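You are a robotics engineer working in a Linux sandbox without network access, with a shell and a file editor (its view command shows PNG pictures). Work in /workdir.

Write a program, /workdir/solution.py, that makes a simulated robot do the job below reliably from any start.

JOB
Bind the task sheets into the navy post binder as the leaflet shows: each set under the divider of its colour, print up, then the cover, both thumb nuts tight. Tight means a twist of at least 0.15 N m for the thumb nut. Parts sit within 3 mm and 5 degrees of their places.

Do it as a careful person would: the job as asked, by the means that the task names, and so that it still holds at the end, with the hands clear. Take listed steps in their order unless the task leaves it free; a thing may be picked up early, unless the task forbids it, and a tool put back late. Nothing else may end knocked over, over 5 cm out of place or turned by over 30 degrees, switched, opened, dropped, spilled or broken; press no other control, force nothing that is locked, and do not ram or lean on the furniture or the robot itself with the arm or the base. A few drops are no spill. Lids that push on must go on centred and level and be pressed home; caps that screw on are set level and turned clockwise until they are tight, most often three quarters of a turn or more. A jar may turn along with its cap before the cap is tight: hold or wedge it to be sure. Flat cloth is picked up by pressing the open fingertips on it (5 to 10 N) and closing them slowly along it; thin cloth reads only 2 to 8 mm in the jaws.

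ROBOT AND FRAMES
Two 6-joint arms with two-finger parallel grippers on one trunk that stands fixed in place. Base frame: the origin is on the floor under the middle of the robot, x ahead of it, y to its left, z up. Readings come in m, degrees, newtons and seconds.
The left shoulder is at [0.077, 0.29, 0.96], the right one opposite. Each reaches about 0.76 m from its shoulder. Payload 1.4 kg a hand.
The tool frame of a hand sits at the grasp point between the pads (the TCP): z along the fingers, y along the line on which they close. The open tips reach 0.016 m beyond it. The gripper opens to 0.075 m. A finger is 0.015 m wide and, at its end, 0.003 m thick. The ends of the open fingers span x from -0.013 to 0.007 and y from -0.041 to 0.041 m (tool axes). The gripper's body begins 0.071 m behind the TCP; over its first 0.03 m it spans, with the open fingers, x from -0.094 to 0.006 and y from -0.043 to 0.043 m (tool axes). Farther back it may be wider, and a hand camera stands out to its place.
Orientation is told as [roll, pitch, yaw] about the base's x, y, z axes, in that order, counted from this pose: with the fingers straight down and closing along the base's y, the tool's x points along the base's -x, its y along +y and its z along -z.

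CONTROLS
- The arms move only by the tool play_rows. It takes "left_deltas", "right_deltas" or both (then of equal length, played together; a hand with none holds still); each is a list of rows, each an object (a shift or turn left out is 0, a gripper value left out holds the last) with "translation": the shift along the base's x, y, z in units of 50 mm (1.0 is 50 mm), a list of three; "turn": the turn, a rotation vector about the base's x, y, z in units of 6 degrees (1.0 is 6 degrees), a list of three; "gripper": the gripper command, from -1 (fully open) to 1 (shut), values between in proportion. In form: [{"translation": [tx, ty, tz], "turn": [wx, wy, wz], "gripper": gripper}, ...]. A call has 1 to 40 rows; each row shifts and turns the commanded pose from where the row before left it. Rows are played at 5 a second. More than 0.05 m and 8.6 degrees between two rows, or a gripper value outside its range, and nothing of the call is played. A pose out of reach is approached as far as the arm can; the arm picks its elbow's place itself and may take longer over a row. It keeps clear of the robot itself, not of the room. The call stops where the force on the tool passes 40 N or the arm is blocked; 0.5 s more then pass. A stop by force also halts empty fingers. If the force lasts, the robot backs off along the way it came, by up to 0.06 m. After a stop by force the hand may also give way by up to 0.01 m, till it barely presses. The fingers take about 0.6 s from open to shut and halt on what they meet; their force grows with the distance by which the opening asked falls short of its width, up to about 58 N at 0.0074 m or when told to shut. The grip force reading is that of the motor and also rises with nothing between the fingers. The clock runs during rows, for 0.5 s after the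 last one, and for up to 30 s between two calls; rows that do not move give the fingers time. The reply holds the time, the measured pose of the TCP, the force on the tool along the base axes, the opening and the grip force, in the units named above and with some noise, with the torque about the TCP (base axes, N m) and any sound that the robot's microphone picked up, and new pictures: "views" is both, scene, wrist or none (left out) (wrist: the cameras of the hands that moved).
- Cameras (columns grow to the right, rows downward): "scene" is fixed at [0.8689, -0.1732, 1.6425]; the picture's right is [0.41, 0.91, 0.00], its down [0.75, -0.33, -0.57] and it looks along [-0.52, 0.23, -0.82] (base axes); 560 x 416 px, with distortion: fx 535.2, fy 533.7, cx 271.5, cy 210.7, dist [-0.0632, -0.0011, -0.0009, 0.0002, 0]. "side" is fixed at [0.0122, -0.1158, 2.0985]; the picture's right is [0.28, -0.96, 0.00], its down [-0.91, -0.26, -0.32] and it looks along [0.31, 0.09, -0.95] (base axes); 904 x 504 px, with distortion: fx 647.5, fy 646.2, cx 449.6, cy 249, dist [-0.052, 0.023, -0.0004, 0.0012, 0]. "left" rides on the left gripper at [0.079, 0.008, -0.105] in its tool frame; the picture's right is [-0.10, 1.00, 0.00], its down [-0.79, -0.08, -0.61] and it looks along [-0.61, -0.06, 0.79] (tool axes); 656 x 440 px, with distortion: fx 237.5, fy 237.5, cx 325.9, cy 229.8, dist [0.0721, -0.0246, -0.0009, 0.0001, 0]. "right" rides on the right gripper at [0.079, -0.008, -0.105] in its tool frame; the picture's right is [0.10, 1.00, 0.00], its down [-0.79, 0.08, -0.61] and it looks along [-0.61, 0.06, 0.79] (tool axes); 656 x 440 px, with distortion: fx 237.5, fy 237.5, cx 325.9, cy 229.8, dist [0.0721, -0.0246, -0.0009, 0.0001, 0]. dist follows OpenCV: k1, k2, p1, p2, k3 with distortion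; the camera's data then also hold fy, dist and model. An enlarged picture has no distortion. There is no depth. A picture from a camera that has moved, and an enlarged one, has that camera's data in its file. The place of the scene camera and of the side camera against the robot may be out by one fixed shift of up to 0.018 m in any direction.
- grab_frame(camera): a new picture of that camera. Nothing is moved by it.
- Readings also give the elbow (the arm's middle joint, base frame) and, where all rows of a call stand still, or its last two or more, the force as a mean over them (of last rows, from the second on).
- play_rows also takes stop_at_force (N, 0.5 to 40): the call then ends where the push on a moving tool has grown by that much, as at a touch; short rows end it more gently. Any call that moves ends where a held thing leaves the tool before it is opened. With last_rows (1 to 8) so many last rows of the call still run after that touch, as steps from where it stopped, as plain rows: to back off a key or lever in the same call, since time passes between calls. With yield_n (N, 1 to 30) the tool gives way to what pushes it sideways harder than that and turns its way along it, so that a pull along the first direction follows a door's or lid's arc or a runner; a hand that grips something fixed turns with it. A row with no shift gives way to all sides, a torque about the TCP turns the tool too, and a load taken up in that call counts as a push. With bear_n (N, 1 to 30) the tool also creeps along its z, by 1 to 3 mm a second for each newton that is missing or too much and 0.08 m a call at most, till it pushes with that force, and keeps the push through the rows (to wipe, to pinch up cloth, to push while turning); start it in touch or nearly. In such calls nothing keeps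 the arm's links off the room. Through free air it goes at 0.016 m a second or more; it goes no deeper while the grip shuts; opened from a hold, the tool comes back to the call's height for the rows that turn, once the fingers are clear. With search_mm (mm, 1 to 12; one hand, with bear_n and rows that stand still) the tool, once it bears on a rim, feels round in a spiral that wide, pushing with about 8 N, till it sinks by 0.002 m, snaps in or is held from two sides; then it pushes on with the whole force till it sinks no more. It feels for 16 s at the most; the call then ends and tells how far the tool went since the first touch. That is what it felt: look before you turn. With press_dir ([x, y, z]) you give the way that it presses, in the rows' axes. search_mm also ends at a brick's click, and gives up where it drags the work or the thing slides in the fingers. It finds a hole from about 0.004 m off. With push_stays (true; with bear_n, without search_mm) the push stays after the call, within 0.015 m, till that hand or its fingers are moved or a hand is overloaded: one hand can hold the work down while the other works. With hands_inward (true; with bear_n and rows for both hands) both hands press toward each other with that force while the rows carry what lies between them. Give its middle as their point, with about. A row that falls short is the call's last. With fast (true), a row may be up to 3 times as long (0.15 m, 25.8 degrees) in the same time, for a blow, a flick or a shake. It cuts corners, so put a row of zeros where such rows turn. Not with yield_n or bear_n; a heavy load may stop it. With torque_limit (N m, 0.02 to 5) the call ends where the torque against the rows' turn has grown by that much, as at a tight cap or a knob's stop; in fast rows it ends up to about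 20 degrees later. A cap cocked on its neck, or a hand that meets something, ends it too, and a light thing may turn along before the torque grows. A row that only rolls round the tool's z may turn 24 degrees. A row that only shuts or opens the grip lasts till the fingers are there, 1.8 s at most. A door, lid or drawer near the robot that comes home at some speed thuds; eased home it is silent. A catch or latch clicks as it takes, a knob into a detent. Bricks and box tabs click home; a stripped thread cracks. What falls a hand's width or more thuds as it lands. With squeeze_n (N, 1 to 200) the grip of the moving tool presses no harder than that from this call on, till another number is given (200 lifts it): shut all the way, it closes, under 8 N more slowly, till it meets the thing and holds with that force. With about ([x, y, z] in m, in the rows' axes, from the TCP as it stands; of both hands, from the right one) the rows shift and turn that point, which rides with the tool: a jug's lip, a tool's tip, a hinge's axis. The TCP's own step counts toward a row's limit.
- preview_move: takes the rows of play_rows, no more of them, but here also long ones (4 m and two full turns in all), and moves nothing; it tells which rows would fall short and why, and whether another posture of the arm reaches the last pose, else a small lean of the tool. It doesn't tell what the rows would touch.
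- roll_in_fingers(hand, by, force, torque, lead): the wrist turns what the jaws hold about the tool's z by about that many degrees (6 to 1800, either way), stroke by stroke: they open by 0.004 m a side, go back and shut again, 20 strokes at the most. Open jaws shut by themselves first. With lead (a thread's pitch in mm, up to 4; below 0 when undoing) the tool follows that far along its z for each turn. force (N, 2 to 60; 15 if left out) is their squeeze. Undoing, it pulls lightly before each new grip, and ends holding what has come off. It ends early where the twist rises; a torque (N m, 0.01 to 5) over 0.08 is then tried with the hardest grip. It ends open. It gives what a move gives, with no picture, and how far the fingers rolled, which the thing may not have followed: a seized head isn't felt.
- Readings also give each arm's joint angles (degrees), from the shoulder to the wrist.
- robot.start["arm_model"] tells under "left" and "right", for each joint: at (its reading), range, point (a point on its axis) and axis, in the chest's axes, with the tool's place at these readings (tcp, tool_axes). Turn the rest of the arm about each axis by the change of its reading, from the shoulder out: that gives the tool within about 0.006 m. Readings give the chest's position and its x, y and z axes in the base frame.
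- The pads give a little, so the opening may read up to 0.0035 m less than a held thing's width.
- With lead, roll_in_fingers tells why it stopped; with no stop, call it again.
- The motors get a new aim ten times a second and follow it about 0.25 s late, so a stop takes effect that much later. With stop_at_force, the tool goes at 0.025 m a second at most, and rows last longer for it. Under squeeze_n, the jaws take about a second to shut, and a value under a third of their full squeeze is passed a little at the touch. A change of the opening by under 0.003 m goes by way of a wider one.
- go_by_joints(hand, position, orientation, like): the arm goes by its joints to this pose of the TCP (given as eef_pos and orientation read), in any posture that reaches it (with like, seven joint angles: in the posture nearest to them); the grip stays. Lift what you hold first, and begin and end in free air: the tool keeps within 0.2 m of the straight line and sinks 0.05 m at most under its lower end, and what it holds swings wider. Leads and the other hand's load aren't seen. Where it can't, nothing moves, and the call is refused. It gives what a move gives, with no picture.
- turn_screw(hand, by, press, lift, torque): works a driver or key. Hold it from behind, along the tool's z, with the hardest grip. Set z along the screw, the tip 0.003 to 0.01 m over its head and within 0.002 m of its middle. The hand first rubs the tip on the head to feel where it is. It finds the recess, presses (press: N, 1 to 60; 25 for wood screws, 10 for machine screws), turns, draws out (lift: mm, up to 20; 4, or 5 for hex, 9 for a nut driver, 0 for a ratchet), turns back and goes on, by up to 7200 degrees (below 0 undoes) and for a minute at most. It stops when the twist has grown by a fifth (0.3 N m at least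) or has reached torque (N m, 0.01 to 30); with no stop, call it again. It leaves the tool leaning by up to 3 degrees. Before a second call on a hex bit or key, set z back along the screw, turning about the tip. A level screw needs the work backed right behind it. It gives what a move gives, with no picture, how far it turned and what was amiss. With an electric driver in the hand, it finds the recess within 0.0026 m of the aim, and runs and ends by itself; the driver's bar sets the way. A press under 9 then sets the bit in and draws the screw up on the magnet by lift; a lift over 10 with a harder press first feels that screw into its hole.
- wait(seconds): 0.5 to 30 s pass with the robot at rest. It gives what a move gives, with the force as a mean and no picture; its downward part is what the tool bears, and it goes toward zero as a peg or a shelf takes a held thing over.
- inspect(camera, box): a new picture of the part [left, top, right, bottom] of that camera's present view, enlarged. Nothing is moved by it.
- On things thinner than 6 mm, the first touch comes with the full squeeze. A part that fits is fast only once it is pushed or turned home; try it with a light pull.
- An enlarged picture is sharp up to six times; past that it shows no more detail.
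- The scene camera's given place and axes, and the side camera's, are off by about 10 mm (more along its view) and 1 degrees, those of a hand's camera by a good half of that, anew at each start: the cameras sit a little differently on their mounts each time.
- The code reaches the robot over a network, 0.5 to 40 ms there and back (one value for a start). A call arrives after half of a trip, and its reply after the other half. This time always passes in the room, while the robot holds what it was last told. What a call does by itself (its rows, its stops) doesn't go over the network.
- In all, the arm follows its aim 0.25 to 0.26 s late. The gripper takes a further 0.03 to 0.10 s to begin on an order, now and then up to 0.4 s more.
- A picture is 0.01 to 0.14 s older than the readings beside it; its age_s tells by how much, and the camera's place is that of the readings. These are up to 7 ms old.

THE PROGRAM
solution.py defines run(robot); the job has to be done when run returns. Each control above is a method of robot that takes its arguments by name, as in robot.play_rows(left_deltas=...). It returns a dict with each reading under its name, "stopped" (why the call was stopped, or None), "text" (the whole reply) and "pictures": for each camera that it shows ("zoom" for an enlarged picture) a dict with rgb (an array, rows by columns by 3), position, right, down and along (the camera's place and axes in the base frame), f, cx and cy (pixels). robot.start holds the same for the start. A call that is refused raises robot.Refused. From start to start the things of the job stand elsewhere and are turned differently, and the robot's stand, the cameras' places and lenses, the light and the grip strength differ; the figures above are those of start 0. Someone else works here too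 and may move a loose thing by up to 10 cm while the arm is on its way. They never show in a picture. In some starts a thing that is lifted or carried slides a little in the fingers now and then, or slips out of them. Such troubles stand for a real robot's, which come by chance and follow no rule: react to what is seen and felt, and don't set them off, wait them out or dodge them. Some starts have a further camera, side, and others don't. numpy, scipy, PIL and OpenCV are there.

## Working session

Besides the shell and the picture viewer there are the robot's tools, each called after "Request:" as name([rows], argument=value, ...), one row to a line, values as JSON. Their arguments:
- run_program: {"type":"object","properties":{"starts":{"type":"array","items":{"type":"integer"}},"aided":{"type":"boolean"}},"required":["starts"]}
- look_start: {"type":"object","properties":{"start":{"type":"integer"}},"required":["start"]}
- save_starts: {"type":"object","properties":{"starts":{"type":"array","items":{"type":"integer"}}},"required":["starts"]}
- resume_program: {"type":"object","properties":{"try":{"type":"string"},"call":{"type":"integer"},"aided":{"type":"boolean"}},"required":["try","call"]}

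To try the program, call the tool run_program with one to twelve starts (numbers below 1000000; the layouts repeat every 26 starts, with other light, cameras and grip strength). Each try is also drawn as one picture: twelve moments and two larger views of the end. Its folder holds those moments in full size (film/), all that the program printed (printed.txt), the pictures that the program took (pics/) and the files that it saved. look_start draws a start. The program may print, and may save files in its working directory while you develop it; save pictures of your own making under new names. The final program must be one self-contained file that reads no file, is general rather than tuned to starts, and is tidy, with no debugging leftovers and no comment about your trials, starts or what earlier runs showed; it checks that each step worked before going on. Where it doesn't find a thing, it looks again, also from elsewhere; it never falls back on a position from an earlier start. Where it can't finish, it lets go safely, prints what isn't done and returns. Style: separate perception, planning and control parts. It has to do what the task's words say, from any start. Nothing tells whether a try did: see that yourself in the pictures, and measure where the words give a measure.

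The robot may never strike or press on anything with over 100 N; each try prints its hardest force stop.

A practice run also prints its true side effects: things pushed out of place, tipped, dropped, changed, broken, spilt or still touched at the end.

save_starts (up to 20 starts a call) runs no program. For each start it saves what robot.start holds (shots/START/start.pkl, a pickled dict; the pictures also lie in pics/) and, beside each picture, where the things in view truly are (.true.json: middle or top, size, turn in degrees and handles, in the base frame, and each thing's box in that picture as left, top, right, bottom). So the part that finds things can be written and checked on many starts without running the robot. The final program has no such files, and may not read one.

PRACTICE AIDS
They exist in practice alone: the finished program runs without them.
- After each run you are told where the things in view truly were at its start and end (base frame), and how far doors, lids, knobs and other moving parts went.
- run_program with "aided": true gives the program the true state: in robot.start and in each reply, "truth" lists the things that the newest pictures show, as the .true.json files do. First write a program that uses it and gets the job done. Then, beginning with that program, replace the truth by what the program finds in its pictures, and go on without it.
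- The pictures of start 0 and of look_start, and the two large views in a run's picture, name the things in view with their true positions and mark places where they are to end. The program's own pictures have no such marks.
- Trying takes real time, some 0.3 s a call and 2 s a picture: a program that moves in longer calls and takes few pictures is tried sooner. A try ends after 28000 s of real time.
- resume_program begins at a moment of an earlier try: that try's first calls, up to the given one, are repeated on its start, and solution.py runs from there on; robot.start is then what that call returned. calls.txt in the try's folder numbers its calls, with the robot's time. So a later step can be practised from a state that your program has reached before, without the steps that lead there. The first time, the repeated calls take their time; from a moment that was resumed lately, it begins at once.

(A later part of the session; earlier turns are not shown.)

Request:
run_program(starts=[183,184,185,186,188,189,190,191,192,193,194,195])

```text
start 183: the program ran to its end; ended at 931 s after 538 calls; force stops 0; side effects: none; picture: runs/043_start183/film.png
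truly, at the start (base frame, m): navy post binder middle [0.464, 0.311, 0.767], turned -19.0 degrees; yellow task sheet set middle [0.47, -0.073, 0.83], turned -90.0 degrees; yellow divider middle [0.47, -0.165, 0.837], turned 90.0 degrees; pink task sheet set middle [0.47, -0.135, 0.83], turned -90.0 degrees; pink divider middle [0.47, 0.021, 0.837], turned 90.0 degrees; blue task sheet set middle [0.47, -0.011, 0.83], turned -90.0 degrees; blue divider middle [0.47, -0.103, 0.837], turned 90.0 degrees; navy binder cover middle [0.47, -0.042, 0.841], turned -90.0 degrees; thumb nut middle [0.369, 0.121, 0.757], turned -147.0 degrees; thumb nut middle [0.516, -0.236, 0.757], turned 114.0 degrees; desk sorter middle [0.47, -0.05, 0.776], turned -90.0 degrees; highlighter cap middle [0.609, -0.311, 0.759], turned 178.0 degrees; binder leaflet middle [0.706, 0.219, 0.883], turned -89.0 degrees; highlighter middle [0.612, -0.263, 0.759], turned 177.0 degrees; marker pen cap middle [0.654, -0.301, 0.759], turned 2.0 degrees
truly, at the end (base frame, m): navy post binder middle [0.458, 0.417, 0.767], turned -105.0 degrees; yellow divider middle [0.457, 0.414, 0.759], turned -105.0 degrees; pink divider middle [0.457, 0.414, 0.766], turned -105.0 degrees; navy binder cover middle [0.458, 0.417, 0.775], turned -105.0 degrees; thumb nut middle [0.514, 0.471, 0.783], turned -96.0 degrees; thumb nut middle [0.437, 0.492, 0.783], turned 178.0 degrees; highlighter cap middle [0.609, -0.311, 0.759], turned 178.0 degrees
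truly, parts that move: stapler arm turns from 0 (shut) to 9 (open) degrees: -0 at the start, -0 to -0 on the way, -0 at the end
The binder is complete.
calls 538 clock 930.8

start 184: the program ran to its end; ended at 875 s after 505 calls; force stops 0; side effects: none; picture: runs/043_start184/film.png
truly, at the start (base frame, m): navy post binder middle [0.424, 0.223, 0.767], turned 160.0 degrees; yellow task sheet set middle [0.413, -0.12, 0.83], turned -75.0 degrees; yellow divider middle [0.414, -0.212, 0.837], turned 90.0 degrees; pink task sheet set middle [0.413, -0.182, 0.83], turned -75.0 degrees; pink divider middle [0.413, -0.026, 0.837], turned 90.0 degrees; blue task sheet set middle [0.413, -0.058, 0.83], turned -75.0 degrees; blue divider middle [0.413, -0.15, 0.837], turned 90.0 degrees; navy binder cover middle [0.413, -0.089, 0.841], turned -76.0 degrees; thumb nut middle [0.497, 0.005, 0.763], turned -168.0 degrees; thumb nut middle [0.345, -0.268, 0.757], turned 48.0 degrees; desk sorter middle [0.413, -0.097, 0.776], turned -90.0 degrees; highlighter cap middle [0.559, -0.361, 0.759], turned 178.0 degrees; binder leaflet middle [0.672, 0.172, 0.883], turned -90.0 degrees; highlighter middle [0.562, -0.313, 0.759], turned 177.0 degrees; glue stick cap middle [0.59, -0.14, 0.831], turned -90.0 degrees; marker pen cap middle [0.604, -0.351, 0.759], turned 2.0 degrees
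truly, at the end (base frame, m): navy post binder middle [0.429, 0.388, 0.767], turned -111.0 degrees; yellow task sheet set middle [0.43, 0.393, 0.756], turned -111.0 degrees; yellow divider middle [0.427, 0.386, 0.759], turned -111.0 degrees; pink task sheet set middle [0.43, 0.392, 0.763], turned -111.0 degrees; pink divider middle [0.427, 0.386, 0.766], turned -111.0 degrees; navy binder cover middle [0.428, 0.388, 0.775], turned -111.0 degrees; thumb nut middle [0.49, 0.436, 0.783], turned -112.0 degrees; thumb nut middle [0.415, 0.465, 0.783], turned -178.0 degrees; highlighter cap middle [0.559, -0.361, 0.759], turned 178.0 degrees; highlighter middle [0.562, -0.313, 0.759], turned 177.0 degrees; marker pen cap middle [0.604, -0.351, 0.759], turned 2.0 degrees; marker pen middle [0.602, -0.303, 0.759], turned 3.0 degrees; desk sorter middle [0.413, -0.097, 0.776], turned -90.0 degrees
truly, parts that move: stapler arm turns from 0 (shut) to 9 (open) degrees: -0 at the start, -0 to -0 on the way, -0 at the end
The binder is complete.
calls 505 clock 874.7

start 185: the program ran to its end; ended at 907 s after 530 calls; force stops 0; side effects: none; picture: runs/043_start185/film.png
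truly, at the start (base frame, m): navy post binder middle [0.427, 0.25, 0.767], turned 60.0 degrees; yellow task sheet set middle [0.42, -0.123, 0.83], turned -90.0 degrees; yellow divider middle [0.42, -0.215, 0.837], turned 90.0 degrees; pink task sheet set middle [0.42, -0.185, 0.83], turned -90.0 degrees; pink divider middle [0.42, -0.029, 0.837], turned 90.0 degrees; blue task sheet set middle [0.42, -0.061, 0.83], turned -90.0 degrees; blue divider middle [0.42, -0.153, 0.837], turned 90.0 degrees; navy binder cover middle [0.42, -0.092, 0.841], turned -90.0 degrees; thumb nut middle [0.434, 0.078, 0.757], turned 8.0 degrees; thumb nut middle [0.285, -0.001, 0.757], turned -65.0 degrees; highlighter cap middle [0.559, -0.361, 0.759], turned 178.0 degrees; desk sorter middle [0.42, -0.1, 0.776], turned -90.0 degrees; highlighter middle [0.562, -0.313, 0.759], turned 177.0 degrees; marker pen cap middle [0.604, -0.351, 0.759], turned 2.0 degrees; binder leaflet middle [0.68, 0.155, 0.883], turned -90.0 degrees; marker pen middle [0.602, -0.303, 0.759], turned 3.0 degrees
truly, at the end (base frame, m): navy post binder middle [0.42, 0.389, 0.767], turned -93.0 degrees; yellow task sheet set middle [0.42, 0.393, 0.756], turned -93.0 degrees; yellow divider middle [0.419, 0.386, 0.759], turned -93.0 degrees; pink task sheet set middle [0.42, 0.394, 0.763], turned -94.0 degrees; pink divider middle [0.421, 0.387, 0.766], turned -93.0 degrees; blue task sheet set middle [0.42, 0.393, 0.769], turned -93.0 degrees; blue divider middle [0.42, 0.386, 0.772], turned -93.0 degrees; navy binder cover middle [0.421, 0.388, 0.775], turned -93.0 degrees; thumb nut middle [0.384, 0.458, 0.783], turned 76.0 degrees; thumb nut middle [0.464, 0.453, 0.783], turned 34.0 degrees;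 highlighter cap middle [0.559, -0.361, 0.759], turned 178.0 degrees; highlighter middle [0.562, -0.313, 0.759], turned 177.0 degrees; marker pen cap middle [0.604, -0.351, 0.759], turned 2.0 degrees; marker pen middle [0.602, -0.303, 0.759], turned 3.0 degrees; desk sorter middle [0.42, -0.1, 0.776], turned -90.0 degrees
truly, parts that move: stapler arm turns from 0 (shut) to 9 (open) degrees: -0 at the start, -0 to -0 on the way, -0 at the end
The binder is complete.
calls 530 clock 907.0

start 186: the program ran to its end; ended at 902 s after 552 calls; force stops 0; side effects: none; picture: runs/043_start186/film.png
truly, at the start (base frame, m): navy post binder middle [0.466, 0.132, 0.767], turned 103.0 degrees; yellow task sheet set middle [0.457, -0.191, 0.83], turned -106.0 degrees; yellow divider middle [0.465, -0.282, 0.837], turned 95.0 degrees; pink task sheet set middle [0.462, -0.253, 0.83], turned -106.0 degrees; pink divider middle [0.449, -0.097, 0.837], turned 95.0 degrees; blue task sheet set middle [0.451, -0.129, 0.83], turned -106.0 degrees; blue divider middle [0.46, -0.22, 0.837], turned 95.0 degrees; navy binder cover middle [0.454, -0.16, 0.841], turned -105.0 degrees; thumb nut middle [0.358, -0.076, 0.763], turned -72.0 degrees; thumb nut middle [0.375, -0.031, 0.758], turned 6.0 degrees; desk sorter middle [0.455, -0.168, 0.776], turned -85.0 degrees; binder leaflet middle [0.726, 0.109, 0.883], turned -91.0 degrees; highlighter cap middle [0.609, -0.411, 0.759], turned 178.0 degrees
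truly, at the end (base frame, m): navy post binder middle [0.481, 0.369, 0.767], turned -114.0 degrees; yellow task sheet set middle [0.483, 0.373, 0.756], turned -114.0 degrees; yellow divider middle [0.479, 0.367, 0.759], turned -114.0 degrees; pink task sheet set middle [0.482, 0.373, 0.763], turned -114.0 degrees; pink divider middle [0.48, 0.367, 0.766], turned -114.0 degrees; blue task sheet set middle [0.483, 0.374, 0.769], turned -114.0 degrees; blue divider middle [0.48, 0.367, 0.772], turned -114.0 degrees; navy binder cover middle [0.48, 0.369, 0.775], turned -114.0 degrees; thumb nut middle [0.472, 0.446, 0.783], turned -16.0 degrees; thumb nut middle [0.545, 0.414, 0.783], turned 138.0 degrees; desk sorter middle [0.455, -0.168, 0.776], turned -85.0 degrees; highlighter cap middle [0.609, -0.411, 0.759], turned 178.0 degrees; highlighter middle [0.612, -0.363, 0.759], turned 177.0 degrees
truly, parts that move: stapler arm turns from 0 (shut) to 9 (open) degrees: -0 at the start, -0 to -0 on the way, -0 at the end
Trying again: the yellow task sheet set slipped out of the fingers.
The binder is complete.
calls 552 clock 901.7

start 188: the program ran to its end; ended at 885 s after 514 calls; force stops 0; side effects: none; picture: runs/043_start188/film.png
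truly, at the start (base frame, m): navy post binder middle [0.407, 0.198, 0.767], turned 168.0 degrees; yellow task sheet set middle [0.436, -0.127, 0.83], turned -91.0 degrees; yellow divider middle [0.434, -0.219, 0.837], turned 89.0 degrees; pink task sheet set middle [0.435, -0.189, 0.83], turned -91.0 degrees; pink divider middle [0.438, -0.033, 0.837], turned 89.0 degrees; blue task sheet set middle [0.437, -0.065, 0.83], turned -91.0 degrees; blue divider middle [0.435, -0.157, 0.837], turned 89.0 degrees; navy binder cover middle [0.437, -0.096, 0.841], turned -91.0 degrees; thumb nut middle [0.3, -0.051, 0.757], turned -4.0 degrees; thumb nut middle [0.398, -0.391, 0.757], turned -100.0 degrees; desk sorter middle [0.437, -0.104, 0.776], turned -91.0 degrees; binder leaflet middle [0.675, 0.11, 0.883], turned -90.0 degrees; highlighter cap middle [0.559, -0.411, 0.759], turned 178.0 degrees; highlighter middle [0.562, -0.363, 0.759], turned 177.0 degrees; marker pen cap middle [0.604, -0.401, 0.759], turned 2.0 degrees
truly, at the end (base frame, m): navy post binder middle [0.429, 0.379, 0.767], turned -100.0 degrees; yellow divider middle [0.428, 0.376, 0.759], turned -100.0 degrees; pink divider middle [0.428, 0.376, 0.766], turned -100.0 degrees; navy binder cover middle [0.429, 0.378, 0.775], turned -100.0 degrees; thumb nut middle [0.48, 0.438, 0.783], turned 19.0 degrees; thumb nut middle [0.401, 0.451, 0.783], turned -51.0 degrees; highlighter cap middle [0.559, -0.411, 0.759], turned 178.0 degrees; highlighter middle [0.562, -0.363, 0.759], turned 177.0 degrees; marker pen cap middle [0.604, -0.401, 0.759], turned 2.0 degrees; marker pen middle [0.602, -0.353, 0.759], turned 3.0 degrees; glue stick cap middle [0.59, -0.19, 0.831], turned -90.0 degrees
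truly, parts that move: stapler arm turns from 0 (shut) to 9 (open) degrees: -0 at the start, -0 to -0 on the way, -0 at the end
The binder is complete.
calls 514 clock 884.8

start 189: the program ran to its end; ended at 856 s after 498 calls; force stops 0; side effects: none; picture: runs/043_start189/film.png
truly, at the start (base frame, m): navy post binder middle [0.379, 0.25, 0.767], turned 66.0 degrees; yellow task sheet set middle [0.372, -0.129, 0.83], turned -90.0 degrees; yellow divider middle [0.373, -0.221, 0.837], turned 90.0 degrees; pink task sheet set middle [0.373, -0.191, 0.83], turned -90.0 degrees; pink divider middle [0.372, -0.035, 0.837], turned 90.0 degrees; blue task sheet set middle [0.372, -0.067, 0.83], turned -90.0 degrees; blue divider middle [0.372, -0.159, 0.837], turned 90.0 degrees; navy binder cover middle [0.372, -0.098, 0.841], turned -90.0 degrees; thumb nut middle [0.458, 0.08, 0.757], turned 65.0 degrees; thumb nut middle [0.227, 0.092, 0.757], turned 112.0 degrees; highlighter cap middle [0.51, -0.361, 0.759], turned 178.0 degrees; desk sorter middle [0.372, -0.106, 0.776], turned -90.0 degrees; binder leaflet middle [0.63, 0.155, 0.883], turned -90.0 degrees; highlighter middle [0.512, -0.313, 0.759], turned 177.0 degrees; marker pen cap middle [0.554, -0.351, 0.759], turned 2.0 degrees; marker pen middle [0.552, -0.303, 0.759], turned 3.0 degrees
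truly, at the end (base frame, m): navy post binder middle [0.371, 0.427, 0.767], turned -80.0 degrees; yellow task sheet set middle [0.369, 0.432, 0.756], turned -80.0 degrees; yellow divider middle [0.371, 0.425, 0.759], turned -80.0 degrees; pink task sheet set middle [0.369, 0.432, 0.763], turned -80.0 degrees; pink divider middle [0.37, 0.425, 0.766], turned -80.0 degrees; blue task sheet set middle [0.369, 0.432, 0.769], turned -80.0 degrees; blue divider middle [0.37, 0.425, 0.772], turned -80.0 degrees; navy binder cover middle [0.37, 0.427, 0.775], turned -80.0 degrees; thumb nut middle [0.32, 0.486, 0.783], turned 140.0 degrees; thumb nut middle [0.398, 0.5, 0.783], turned -92.0 degrees; highlighter cap middle [0.51, -0.361, 0.759], turned 178.0 degrees; highlighter middle [0.512, -0.313, 0.759], turned 177.0 degrees; marker pen cap middle [0.554, -0.351, 0.759], turned 2.0 degrees; marker pen middle [0.552, -0.303, 0.759], turned 3.0 degrees; desk sorter middle [0.372, -0.106, 0.776], turned -90.0 degrees; glue stick cap middle [0.54, -0.14, 0.831], turned -90.0 degrees
truly, parts that move: stapler arm turns from 0 (shut) to 9 (open) degrees: -0 at the start, -0 to -0 on the way, -0 at the end
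The binder is complete.
calls 498 clock 856.0

start 190: the program ran to its end; ended at 1059 s after 724 calls; force stops 0; side effects: none; picture: runs/043_start190/film.png
truly, at the start (base frame, m): navy post binder middle [0.462, 0.224, 0.767], turned 178.0 degrees; yellow task sheet set middle [0.47, -0.173, 0.83], turned -90.0 degrees; yellow divider middle [0.47, -0.265, 0.837], turned 90.0 degrees; pink task sheet set middle [0.47, -0.235, 0.83], turned -90.0 degrees; pink divider middle [0.47, -0.079, 0.837], turned 90.0 degrees; blue task sheet set middle [0.47, -0.111, 0.83], turned -90.0 degrees; blue divider middle [0.47, -0.203, 0.837], turned 90.0 degrees; navy binder cover middle [0.47, -0.142, 0.841], turned -90.0 degrees; thumb nut middle [0.578, 0.0, 0.757], turned -48.0 degrees; thumb nut middle [0.56, -0.359, 0.757], turned -91.0 degrees; desk sorter middle [0.47, -0.15, 0.776], turned -90.0 degrees; highlighter cap middle [0.609, -0.411, 0.759], turned 178.0 degrees; highlighter middle [0.612, -0.363, 0.759], turned 177.0 degrees
truly, at the end (base frame, m): navy post binder middle [0.463, 0.364, 0.767], turned -116.0 degrees; yellow task sheet set middle [0.465, 0.368, 0.756], turned -116.0 degrees; yellow divider middle [0.462, 0.362, 0.759], turned -116.0 degrees; pink task sheet set middle [0.465, 0.368, 0.763], turned -116.0 degrees; navy binder cover middle [0.463, 0.363, 0.775], turned -116.0 degrees; thumb nut middle [0.529, 0.406, 0.783], turned -22.0 degrees; thumb nut middle [0.457, 0.441, 0.783], turned -57.0 degrees; highlighter cap middle [0.609, -0.411, 0.759], turned 178.0 degrees; desk sorter middle [0.47, -0.15, 0.776], turned -90.0 degrees; highlighter middle [0.612, -0.363, 0.759], turned 177.0 degrees
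truly, parts that move: stapler arm turns from 0 (shut) to 9 (open) degrees: -0 at the start, -0 to -0 on the way, -0 at the end
Trying again: the blue task sheet set slipped out of the fingers.
Trying again: the thumb nut does not go onto its post.
The binder is complete.
calls 724 clock 1059.0

start 191: the program ran to its end; ended at 893 s after 520 calls; force stops 0; side effects: none; picture: runs/043_start191/film.png
truly, at the start (base frame, m): navy post binder middle [0.416, 0.25, 0.767], turned 126.0 degrees; yellow task sheet set middle [0.403, -0.122, 0.83], turned -99.0 degrees; yellow divider middle [0.4, -0.213, 0.837], turned 88.0 degrees; pink task sheet set middle [0.401, -0.184, 0.83], turned -99.0 degrees; pink divider middle [0.406, -0.027, 0.837], turned 88.0 degrees; blue task sheet set middle [0.405, -0.06, 0.83], turned -99.0 degrees; blue divider middle [0.402, -0.151, 0.837], turned 88.0 degrees; navy binder cover middle [0.404, -0.091, 0.841], turned -99.0 degrees; thumb nut middle [0.298, 0.04, 0.76], turned 20.0 degrees; thumb nut middle [0.417, 0.018, 0.763], turned -106.0 degrees; desk sorter middle [0.404, -0.099, 0.776], turned -92.0 degrees; highlighter cap middle [0.559, -0.361, 0.759], turned 178.0 degrees; highlighter middle [0.562, -0.313, 0.759], turned 177.0 degrees; marker pen cap middle [0.604, -0.351, 0.759], turned 2.0 degrees; marker pen middle [0.602, -0.303, 0.759], turned 3.0 degrees
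truly, at the end (base frame, m): navy post binder middle [0.425, 0.39, 0.767], turned -106.0 degrees; yellow task sheet set middle [0.426, 0.395, 0.756], turned -106.0 degrees; yellow divider middle [0.424, 0.388, 0.759], turned -106.0 degrees; pink task sheet set middle [0.426, 0.395, 0.763], turned -106.0 degrees; pink divider middle [0.424, 0.388, 0.766], turned -106.0 degrees; navy binder cover middle [0.424, 0.39, 0.775], turned -106.0 degrees; thumb nut middle [0.482, 0.444, 0.783], turned -102.0 degrees; thumb nut middle [0.405, 0.466, 0.783], turned -105.0 degrees; highlighter cap middle [0.559, -0.361, 0.759], turned 178.0 degrees; highlighter middle [0.562, -0.313, 0.759], turned 177.0 degrees; marker pen cap middle [0.604, -0.351, 0.759], turned 2.0 degrees; marker pen middle [0.602, -0.303, 0.759], turned 3.0 degrees; desk sorter middle [0.404, -0.099, 0.776], turned -92.0 degrees
truly, parts that move: stapler arm turns from 0 (shut) to 9 (open) degrees: -0 at the start, -0 to -0 on the way, -0 at the end
The binder is complete.
calls 520 clock 892.5

start 192: the program ran to its end; ended at 814 s after 498 calls; force stops 0; side effects: none; picture: runs/043_start192/film.png
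truly, at the start (base frame, m): navy post binder middle [0.459, 0.339, 0.767], turned -112.0 degrees; yellow task sheet set middle [0.473, -0.025, 0.83], turned -97.0 degrees; yellow divider middle [0.474, -0.116, 0.837], turned 91.0 degrees; pink task sheet set middle [0.474, -0.087, 0.83], turned -97.0 degrees; pink divider middle [0.472, 0.07, 0.837], turned 91.0 degrees; blue task sheet set middle [0.472, 0.037, 0.83], turned -97.0 degrees; blue divider middle [0.474, -0.054, 0.837], turned 91.0 degrees; navy binder cover middle [0.473, 0.006, 0.841], turned -96.0 degrees; thumb nut middle [0.431, 0.116, 0.763], turned -111.0 degrees; thumb nut middle [0.517, 0.148, 0.757], turned -7.0 degrees; desk sorter middle [0.473, -0.002, 0.776], turned -89.0 degrees; binder leaflet middle [0.718, 0.269, 0.883], turned -89.0 degrees; highlighter cap middle [0.609, -0.261, 0.759], turned 178.0 degrees
truly, at the end (base frame, m): navy post binder middle [0.452, 0.363, 0.767], turned -116.0 degrees; yellow task sheet set middle [0.454, 0.367, 0.756], turned -116.0 degrees; yellow divider middle [0.451, 0.361, 0.759], turned -116.0 degrees; pink divider middle [0.451, 0.361, 0.766], turned -116.0 degrees; navy binder cover middle [0.453, 0.363, 0.775], turned -116.0 degrees; thumb nut middle [0.445, 0.441, 0.783], turned -104.0 degrees; thumb nut middle [0.517, 0.406, 0.783], turned -38.0 degrees; highlighter cap middle [0.609, -0.261, 0.759], turned 178.0 degrees
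truly, parts that move: stapler arm turns from 0 (shut) to 9 (open) degrees: -0 at the start, -0 to -0 on the way, -0 at the end
The binder is complete.
calls 498 clock 814.2

start 193: the program ran to its end; ended at 930 s after 578 calls; force stops 0; side effects: none; picture: runs/043_start193/film.png
truly, at the start (base frame, m): navy post binder middle [0.446, 0.109, 0.767], turned 82.0 degrees; yellow task sheet set middle [0.459, -0.24, 0.83], turned -77.0 degrees; yellow divider middle [0.461, -0.332, 0.837], turned 92.0 degrees; pink task sheet set middle [0.461, -0.302, 0.83], turned -77.0 degrees; pink divider middle [0.456, -0.146, 0.837], turned 92.0 degrees; blue task sheet set middle [0.457, -0.178, 0.83], turned -77.0 degrees; blue divider middle [0.46, -0.27, 0.837], turned 92.0 degrees; navy binder cover middle [0.458, -0.209, 0.841], turned -78.0 degrees; thumb nut middle [0.517, -0.106, 0.763], turned 75.0 degrees; thumb nut middle [0.491, -0.038, 0.757], turned -104.0 degrees; desk sorter middle [0.458, -0.217, 0.776], turned -88.0 degrees; binder leaflet middle [0.688, 0.06, 0.883], turned -89.0 degrees
truly, at the end (base frame, m): navy post binder middle [0.448, 0.353, 0.767], turned -71.0 degrees; yellow task sheet set middle [0.446, 0.357, 0.756], turned -71.0 degrees; yellow divider middle [0.448, 0.351, 0.759], turned -71.0 degrees; pink task sheet set middle [0.446, 0.357, 0.763], turned -71.0 degrees; pink divider middle [0.448, 0.351, 0.766], turned -71.0 degrees; blue task sheet set middle [0.446, 0.357, 0.769], turned -71.0 degrees; blue divider middle [0.448, 0.351, 0.772], turned -71.0 degrees; navy binder cover middle [0.447, 0.353, 0.775], turned -71.0 degrees; thumb nut middle [0.388, 0.404, 0.783], turned -177.0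 degrees; thumb nut middle [0.464, 0.43, 0.783], turned -54.0 degrees; desk sorter middle [0.458, -0.217, 0.776], turned -88.0 degrees; highlighter cap middle [0.609, -0.461, 0.759], turned 178.0 degrees; highlighter middle [0.612, -0.413, 0.759], turned 177.0 degrees; glue stick cap middle [0.64, -0.24, 0.831], turned -90.0 degrees; marker pen middle [0.652, -0.403, 0.759], turned 3.0 degrees; marker pen cap middle [0.654, -0.451, 0.759], turned 2.0 degrees
truly, parts that move: stapler arm turns from 0 (shut) to 9 (open) degrees: -0 at the start, -0 to -0 on the way, -0 at the end
Trying again: the blue divider does not go onto the posts.
The binder is complete.
calls 578 clock 930.2

start 194: the program ran to its end; ended at 919 s after 561 calls; force stops 0; side effects: none; picture: runs/043_start194/film.png
truly, at the start (base frame, m): navy post binder middle [0.46, 0.259, 0.767], turned -165.0 degrees; yellow task sheet set middle [0.463, -0.084, 0.83], turned -102.0 degrees; yellow divider middle [0.456, -0.176, 0.837], turned 86.0 degrees; pink task sheet set middle [0.458, -0.146, 0.83], turned -102.0 degrees; pink divider middle [0.47, 0.01, 0.837], turned 86.0 degrees; blue task sheet set middle [0.467, -0.022, 0.83], turned -102.0 degrees; blue divider middle [0.46, -0.114, 0.837], turned 86.0 degrees; navy binder cover middle [0.465, -0.053, 0.841], turned -101.0 degrees; thumb nut middle [0.392, 0.074, 0.763], turned -17.0 degrees; thumb nut middle [0.581, 0.069, 0.76], turned -114.0 degrees; desk sorter middle [0.464, -0.061, 0.776], turned -94.0 degrees; highlighter cap middle [0.609, -0.311, 0.759], turned 178.0 degrees; glue stick cap middle [0.64, -0.09, 0.831], turned -90.0 degrees; binder leaflet middle [0.72, 0.204, 0.883], turned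 -89.0 degrees
truly, at the end (base frame, m): navy post binder middle [0.452, 0.374, 0.767], turned -103.0 degrees; yellow task sheet set middle [0.452, 0.379, 0.756], turned -103.0 degrees; yellow divider middle [0.451, 0.372, 0.759], turned -103.0 degrees; pink task sheet set middle [0.452, 0.379, 0.763], turned -103.0 degrees; pink divider middle [0.45, 0.372, 0.766], turned -103.0 degrees; navy binder cover middle [0.451, 0.374, 0.775], turned -103.0 degrees; thumb nut middle [0.505, 0.431, 0.783], turned 35.0 degrees; thumb nut middle [0.427, 0.448, 0.783], turned -67.0 degrees; highlighter cap middle [0.609, -0.311, 0.759], turned 178.0 degrees
truly, parts that move: stapler arm turns from 0 (shut) to 9 (open) degrees: -0 at the start, -0 to -0 on the way, -0 at the end
Trying again: the blue task sheet set does not go onto the posts.
The binder is complete.
calls 561 clock 919.1

start 195: the program ran to its end; ended at 908 s after 545 calls; force stops 0; side effects: none; picture: runs/043_start195/film.png
truly, at the start (base frame, m): navy post binder middle [0.435, 0.371, 0.767], turned 163.0 degrees; yellow task sheet set middle [0.442, -0.009, 0.83], turned -93.0 degrees; yellow divider middle [0.445, -0.1, 0.837], turned 91.0 degrees; pink task sheet set middle [0.444, -0.07, 0.83], turned -93.0 degrees; pink divider middle [0.44, 0.086, 0.837], turned 91.0 degrees; blue task sheet set middle [0.441, 0.053, 0.83], turned -93.0 degrees; blue divider middle [0.443, -0.038, 0.837], turned 91.0 degrees; navy binder cover middle [0.442, 0.022, 0.841], turned -92.0 degrees; thumb nut middle [0.417, 0.145, 0.763], turned 177.0 degrees; thumb nut middle [0.347, 0.192, 0.757], turned -15.0 degrees; highlighter cap middle [0.559, -0.261, 0.759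], turned 178.0 degrees; highlighter middle [0.562, -0.213, 0.759], turned 177.0 degrees; binder leaflet middle [0.68, 0.255, 0.883], turned -90.0 degrees; marker pen cap middle [0.604, -0.251, 0.759], turned 2.0 degrees; desk sorter middle [0.442, 0.014, 0.776], turned -89.0 degrees; marker pen middle [0.602, -0.203, 0.759], turned 3.0 degrees
truly, at the end (base frame, m): navy post binder middle [0.409, 0.418, 0.767], turned -104.0 degrees; yellow task sheet set middle [0.41, 0.422, 0.756], turned -104.0 degrees; yellow divider middle [0.408, 0.416, 0.759], turned -104.0 degrees; pink task sheet set middle [0.41, 0.422, 0.763], turned -104.0 degrees; pink divider middle [0.408, 0.416, 0.766], turned -104.0 degrees; blue task sheet set middle [0.41, 0.422, 0.769], turned -104.0 degrees; blue divider middle [0.408, 0.416, 0.772], turned -104.0 degrees; navy binder cover middle [0.409, 0.418, 0.775], turned -104.0 degrees; thumb nut middle [0.387, 0.493, 0.783], turned -122.0 degrees; thumb nut middle [0.464, 0.473, 0.783], turned 49.0 degrees; highlighter cap middle [0.559, -0.261, 0.759], turned 178.0 degrees; highlighter middle [0.562, -0.213, 0.759], turned 177.0 degrees; marker pen cap middle [0.604, -0.251, 0.759], turned 2.0 degrees
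truly, parts that move: stapler arm turns from 0 (shut) to 9 (open) degrees: -0 at the start, -0 to -0 on the way, -0 at the end
The binder is complete.
calls 545 clock 907.9
```

```bash
cd /workdir/dev; for f in ../runs/043_*; do echo -n "$(basename $f) "; awk '/> flatten navy/{f=1} f&&/> top_sheet/{g=1} g&&/ = /{printf "%s ", $4; g=0} /> fasten/{f=0}' $f/log.txt; echo -n " nudges $(grep -c '> nudge_stack' $f/log.txt) strokes "; awk '/> tighten/{if(n)printf "%d ", n; n=0} /> stroke/{n++} END{print n}' $f/log.txt; done; grep -n "> fasten" ../runs/043_start190/log.txt; awk '/> seat_nut/{f=1} f' ../runs/043_start190/log.txt | grep -v " > \(see_\|look_at\)" | awk '/does not go onto its post/{c++} {print} c>=3{exit}' | grep -n "seat_nut\|nut \[\|m[0-9]* left" | cut -c1-170 | tail -130
```

```text
043_start183 0.0  nudges 1 strokes 1 13 12 1
043_start184 -0.0  nudges 0 strokes 1 12 12 1
043_start185 0.001 -0.0  nudges 1 strokes 1 13 12 1
043_start186 -0.001  nudges 0 strokes 1 13 12 1
043_start188 -0.0  nudges 0 strokes 1 13 12 1
043_start189 -0.0  nudges 0 strokes 1 13 12 1
043_start190 -0.0  nudges 0 strokes 1 12 12 1
043_start191 -0.0  nudges 0 strokes 1 13 12 1
043_start192 -0.0  nudges 0 strokes 1 13 12 1
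043_start193 0.002 0.001 0.001 0.002  nudges 3 strokes 1 13 12 1
043_start194 -0.001  nudges 0 strokes 1 13 12 1
043_start195 -0.0  nudges 0 strokes 1 13 12 1
388: 293  467.9  > fasten 1
508: 398  549.4  > fasten 1
689: 568  787.5  > fasten 0
829: 708 1036.4  > fasten 1
1: 312  486.6   > seat_nut thumb nut 1 1
2: 316  492.1     m118 left thumb nut 1: True 0.93 0.91 102 d [-0.7 -0.1  0.2  0.1  1.1  0. ]
3: 316  492.1     m119 left navy binder cover: True 0.91 0.91 251 d [-1.4 -3.7 -1.1  0.3  0.1  0.1]
4: 316  492.1     m120 left binder: True 0.71 0.70 78 d [-0.8 -0.4  0.1  0.1 -0.1 -0.5]
5: 317  494.0    nut [-0.2 -1.1  8.2] F [-3.9, 0.6, 1.3] T [-0.08, 0.07, -0.04]
6: 318  494.9    nut [-0.1 -1.   5.3] F [-8.5, -0.7, 0.4] T [-0.06, 0.0, -0.02]
7: 319  495.6    nut [-0.8 -0.2  3.4] F [-6.4, 0.5, 0.8] T [-0.06, 0.02, 0.01]
8: 320  496.3    nut [ 0.4 -0.5  1. ] F [7.1, 0.5, 0.8] T [-0.09, 0.05, 0.0]
9: 321  497.0    nut [ 0.3 -0.1  0.2] F [-6.1, -1.1, 0.6] T [-0.08, 0.05, 0.03]
10: 322  497.8    nut [-1.4  0.3  0.1] F [-1.3, -0.4, 4.0] T [-0.05, 0.08, 0.03]
11: 323  498.5    nut [-0.8  0.9  0.2] F [7.2, -0.2, 4.5] T [-0.05, 0.09, 0.03]
12: 324  499.2    nut [-1.   0.6  0.1] F [-2.0, -1.0, 1.7] T [0.01, 0.06, 0.04]
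13: 325  500.0    nut [-0.5  0.8  0.3] F [6.0, -0.5, 3.1] T [-0.1, 0.05, -0.05]
14: 326  500.7    nut [-1.5 -0.5  0.1] F [-6.3, 0.2, 1.3] T [0.09, -0.02, 0.05]
15: 327  501.4    nut [-0.3  0.3 -0.1] F [-5.6, 0.1, 2.5] T [0.01, -0.01, -0.03]
16: 328  502.2    nut [-0.1  0.4 -0.3] F [6.0, 0.4, 4.9] T [-0.03, 0.07, -0.01]
17: 329  502.9    nut [-1.5 -0.9 -1. ] F [2.8, -0.2, 6.9] T [-0.02, 0.05, 0.04]
18: 330  503.6    nut [-0.4  0.  -1.2] F [-0.1, -0.3, 7.4] T [-0.04, 0.05, -0.05]
19: 331  504.4    nut [-1.1 -0.2 -1.5] F [-1.7, -0.7, 9.1] T [-0.03, 0.1, -0.05]
20: 333  504.4     m121 left thumb nut 1: True 0.96 0.96 110 d [ 0.4  0.1 -0.2 -0.  -0.8 -0. ]
21: 333  504.4     m122 left navy binder cover: True 0.95 0.95 218 d [ 0.8 -0.8 -2.  -0.2 -0.4  0.3]
23: 333  504.4    nut [-2.   0.4  0.3] F [-1.7, -0.7, 9.1] T [-0.03, 0.1, -0.05]
24: 337  506.7     m123 left thumb nut 1: True 0.96 0.94 110 d [ 0.1  0.  -0.  -0.   0.   0. ]
25: 337  506.7     m124 left navy binder cover: True 0.92 0.92 251 d [-1.6 -0.7  2.2  0.2  0.3 -0.1]
26: 337  506.7     m125 left binder: True 0.76 0.75 78 d [-0.4 -0.2  0.3  0.1  0.  -0.1]
27: 338  508.2    nut [ 1.5 -2.3  9.5] F [6.2, 0.5, -0.9] T [-0.02, 0.1, 0.0]
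28: 339  509.0    nut [ 0.4 -0.9  9.8] F [-6.5, -0.6, 0.7] T [-0.01, 0.07, -0.01]
29: 340  509.7    nut [1.4 1.  6.8] F [3.9, 0.5, 1.1] T [-0.09, 0.04, -0.02]
30: 341  510.4    nut [1.1 0.1 5.5] F [1.1, -0.9, 0.4] T [-0.07, 0.02, -0.01]
31: 342  511.1    nut [0.  0.1 3.6] F [-0.8, 1.1, 1.3] T [-0.06, 0.02, 0.02]
32: 343  511.9    nut [ 1.4 -1.9  1. ] F [5.2, -0.7, -1.3] T [-0.08, 0.01, 0.03]
33: 344  512.6    nut [ 0.6 -1.9  0.9] F [3.4, 0.7, -1.2] T [-0.11, 0.02, 0.02]
34: 345  513.3    nut [0.4 1.2 2.5] F [4.4, 0.5, -0.5] T [-0.09, 0.04, 0.01]
35: 346  514.1    nut [ 1.7 -1.   1. ] F [9.1, 0.6, -2.4] T [-0.07, 0.05, 0.01]
36: 347  514.8    nut [-0.6  0.7  2.6] F [-5.0, -0.3, 0.3] T [-0.03, -0.06, 0.0]
37: 348  515.7    nut [-0.  -0.8  1.5] F [-8.3, 0.9, -0.2] T [0.05, -0.05, 0.01]
38: 349  516.5    nut [-0.  -0.8  1.5] F [-6.1, -0.2, 0.0] T [0.04, -0.05, -0.01]
39: 350  517.2    nut [0.6 1.1 2.7] F [-5.9, 0.4, 0.3] T [0.02, -0.01, -0.02]
40: 351  517.9    nut [0.3 0.5 2.8] F [-3.6, 0.5, -0.3] T [0.02, -0.05, 0.01]
41: 352  518.6    nut [ 1.7 -1.5  1.2] F [8.3, 0.3, -1.7] T [-0.01, -0.05, -0.02]
42: 353  519.4    nut [ 0.7 -1.5  0.2] F [7.1, 0.8, -2.2] T [0.05, 0.01, 0.04]
43: 354  520.1    nut [ 1.6 -0.9 -0. ] F [-0.1, 0.6, -1.1] T [0.0, 0.01, 0.05]
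44: 355  520.8    nut [-0.2  2.2  2.5] F [-7.2, 0.4, 0.3] T [0.0, -0.03, -0.04]
45: 356  521.6    nut [ 1.4 -0.7  1. ] F [-6.3, 0.5, 0.0] T [-0.12, -0.05, 0.01]
46: 357  522.3    nut [0.6 0.4 1.7] F [-8.0, -0.5, -0.4] T [0.0, -0.02, -0.05]
47: 360  523.0     m126 left thumb nut 1: True 0.96 0.96 110 d [ 0.2  0.  -0.1  0.1 -0.2 -0. ]
48: 360  523.0     m127 left navy binder cover: True 0.92 0.92 218 d [ 0.9 -0.1 -0.9 -0.  -0.  -0.1]
50: 360  523.0    nut [ 0.4 -1.1  0.7] F [1.5, 0.2, 0.2] T [-0.05, 0.02, -0.03]
51: 364  525.4     m128 left thumb nut 1: True 0.96 0.95 110 d [ 0.3  0.1 -0.1  0.1  0.   0. ]
52: 364  525.4     m129 left navy binder cover: True 0.92 0.92 252 d [-1.7 -1.2  0.8  0.2  0.   0.2]
53: 364  525.4     m130 left binder: True 0.72 0.72 78 d [-0.2 -0.2 -0.   0.  -0.  -0.2]
54: 365  526.8    nut [ 0.4  0.2 12.6] F [0.1, 1.1, 2.7] T [-0.02, 0.04, -0.05]
55: 366  527.5    nut [ 0.6 -0.4 10.7] F [0.8, 0.6, 1.5] T [0.0, 0.05, -0.01]
56: 367  528.2    nut [0.4 0.6 7.8] F [-9.8, -0.5, 0.3] T [-0.05, 0.01, 0.0]
57: 368  529.0    nut [ 1.  -1.   5.6] F [1.8, -0.4, 0.7] T [0.0, 0.03, 0.02]
58: 369  529.7    nut [ 0.8 -0.9  3.6] F [-0.8, -0.2, 0.7] T [0.01, 0.07, -0.03]
59: 370  530.4    nut [1.1 0.7 2.7] F [1.8, 0.9, 0.9] T [-0.04, 0.03, -0.07]
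60: 371  531.2    nut [0.2 0.3 2.8] F [-1.2, 0.2, -0.3] T [-0.07, 0.0, -0.01]
61: 372  531.9    nut [ 0.6 -0.5  0.3] F [1.3, 0.9, 3.1] T [-0.05, 0.09, -0.01]
62: 373  532.6    nut [-0.1  1.2  0.6] F [-8.7, 0.1, 0.7] T [-0.06, -0.01, -0.06]
63: 374  533.4    nut [ 0.8  0.1 -0.6] F [2.5, -0.6, 0.3] T [-0.02, 0.03, 0.01]
64: 375  534.1    nut [ 0.2 -0.1 -3.3] F [-9.5, 0.4, -0.4] T [0.0, 0.0, -0.08]
65: 377  534.1     m131 left thumb nut 1: True 0.97 0.97 110 d [-0.1 -0.   0.   0.  -0.  -0. ]
66: 377  534.1     m132 left navy binder cover: True 0.86 0.86 207 d [ 0.4 -0.  -2.3  0.1 -0.6 -0. ]
68: 377  534.1    nut [-0.1 -0.1 -1.4] F [-9.5, 0.4, -0.4] T [0.0, 0.0, -0.08]
69: 381  536.4     m133 left thumb nut 1: True 0.94 0.93 110 d [-0.6 -0.2  0.3 -0.   0.2  0. ]
70: 381  536.4     m134 left navy binder cover: True 0.90 0.90 251 d [-1.6 -0.6  2.  -0.1  0.5  0.2]
71: 381  536.4     m135 left binder: True 0.63 0.62 78 d [-0.1 -0.1  0.   0.  -0.  -0.4]
72: 382  537.9    nut [ 0.9 -1.3 10.5] F [4.2, 0.7, -0.7] T [-0.03, 0.05, -0.04]
73: 383  538.7    nut [ 1.3 -0.3  9.4] F [-7.1, 0.2, -0.3] T [-0.04, 0.04, -0.03]
74: 384  539.4    nut [0.7 0.3 7.1] F [-7.7, 0.0, 0.9] T [-0.01, 0.05, -0.01]
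75: 385  540.1    nut [0.5 0.2 4.6] F [-7.4, -0.3, 0.9] T [-0.04, 0.07, -0.02]
76: 386  540.9    nut [ 0.6 -0.6 -0.2] F [-1.9, 0.2, 0.4] T [-0.04, -0.04, 0.08]
77: 387  541.6    nut [ 0.5 -0.6  0. ] F [1.1, -0.9, -1.0] T [0.0, 0.01, -0.01]
78: 388  542.3    nut [0.6 1.8 1.4] F [-7.5, 1.6, 1.6] T [-0.07, -0.01, -0.05]
79: 389  543.0    nut [-0.   0.5  1.2] F [6.0, 0.0, -0.1] T [0.01, -0.01, 0.01]
80: 390  543.8    nut [ 0.3  0.6 -0.3] F [2.4, 1.1, 2.1] T [-0.07, 0.01, 0.0]
81: 391  544.5    nut [ 0.3  0.5 -0.7] F [6.7, 0.3, 3.2] T [-0.11, 0.09, 0.0]
82: 392  545.2    nut [-0.2 -0.3 -1.6] F [-5.7, -1.6, 6.5] T [-0.08, 0.01, 0.03]
83: 393  546.0    nut [-0.6 -0.9 -2. ] F [4.7, -1.1, 8.9] T [-0.04, 0.17, 0.0]
84: 394  546.7    nut [-0.8 -1.  -2.5] F [-6.2, -0.5, 10.6] T [-0.02, 0.07, -0.01]
85: 396  546.7     m136 left thumb nut 1: True 0.97 0.97 110 d [ 0.4  0.1 -0.2  0.1 -0.1  0. ]
86: 396  546.7     m137 left navy binder cover: True 0.95 0.95 218 d [ 0.4 -1.1 -3.  -0.2 -0.3  0.3]
88: 396  546.7    nut [-1.4 -0.1  0.2] F [-6.2, -0.5, 10.6] T [-0.02, 0.07, -0.01]
```

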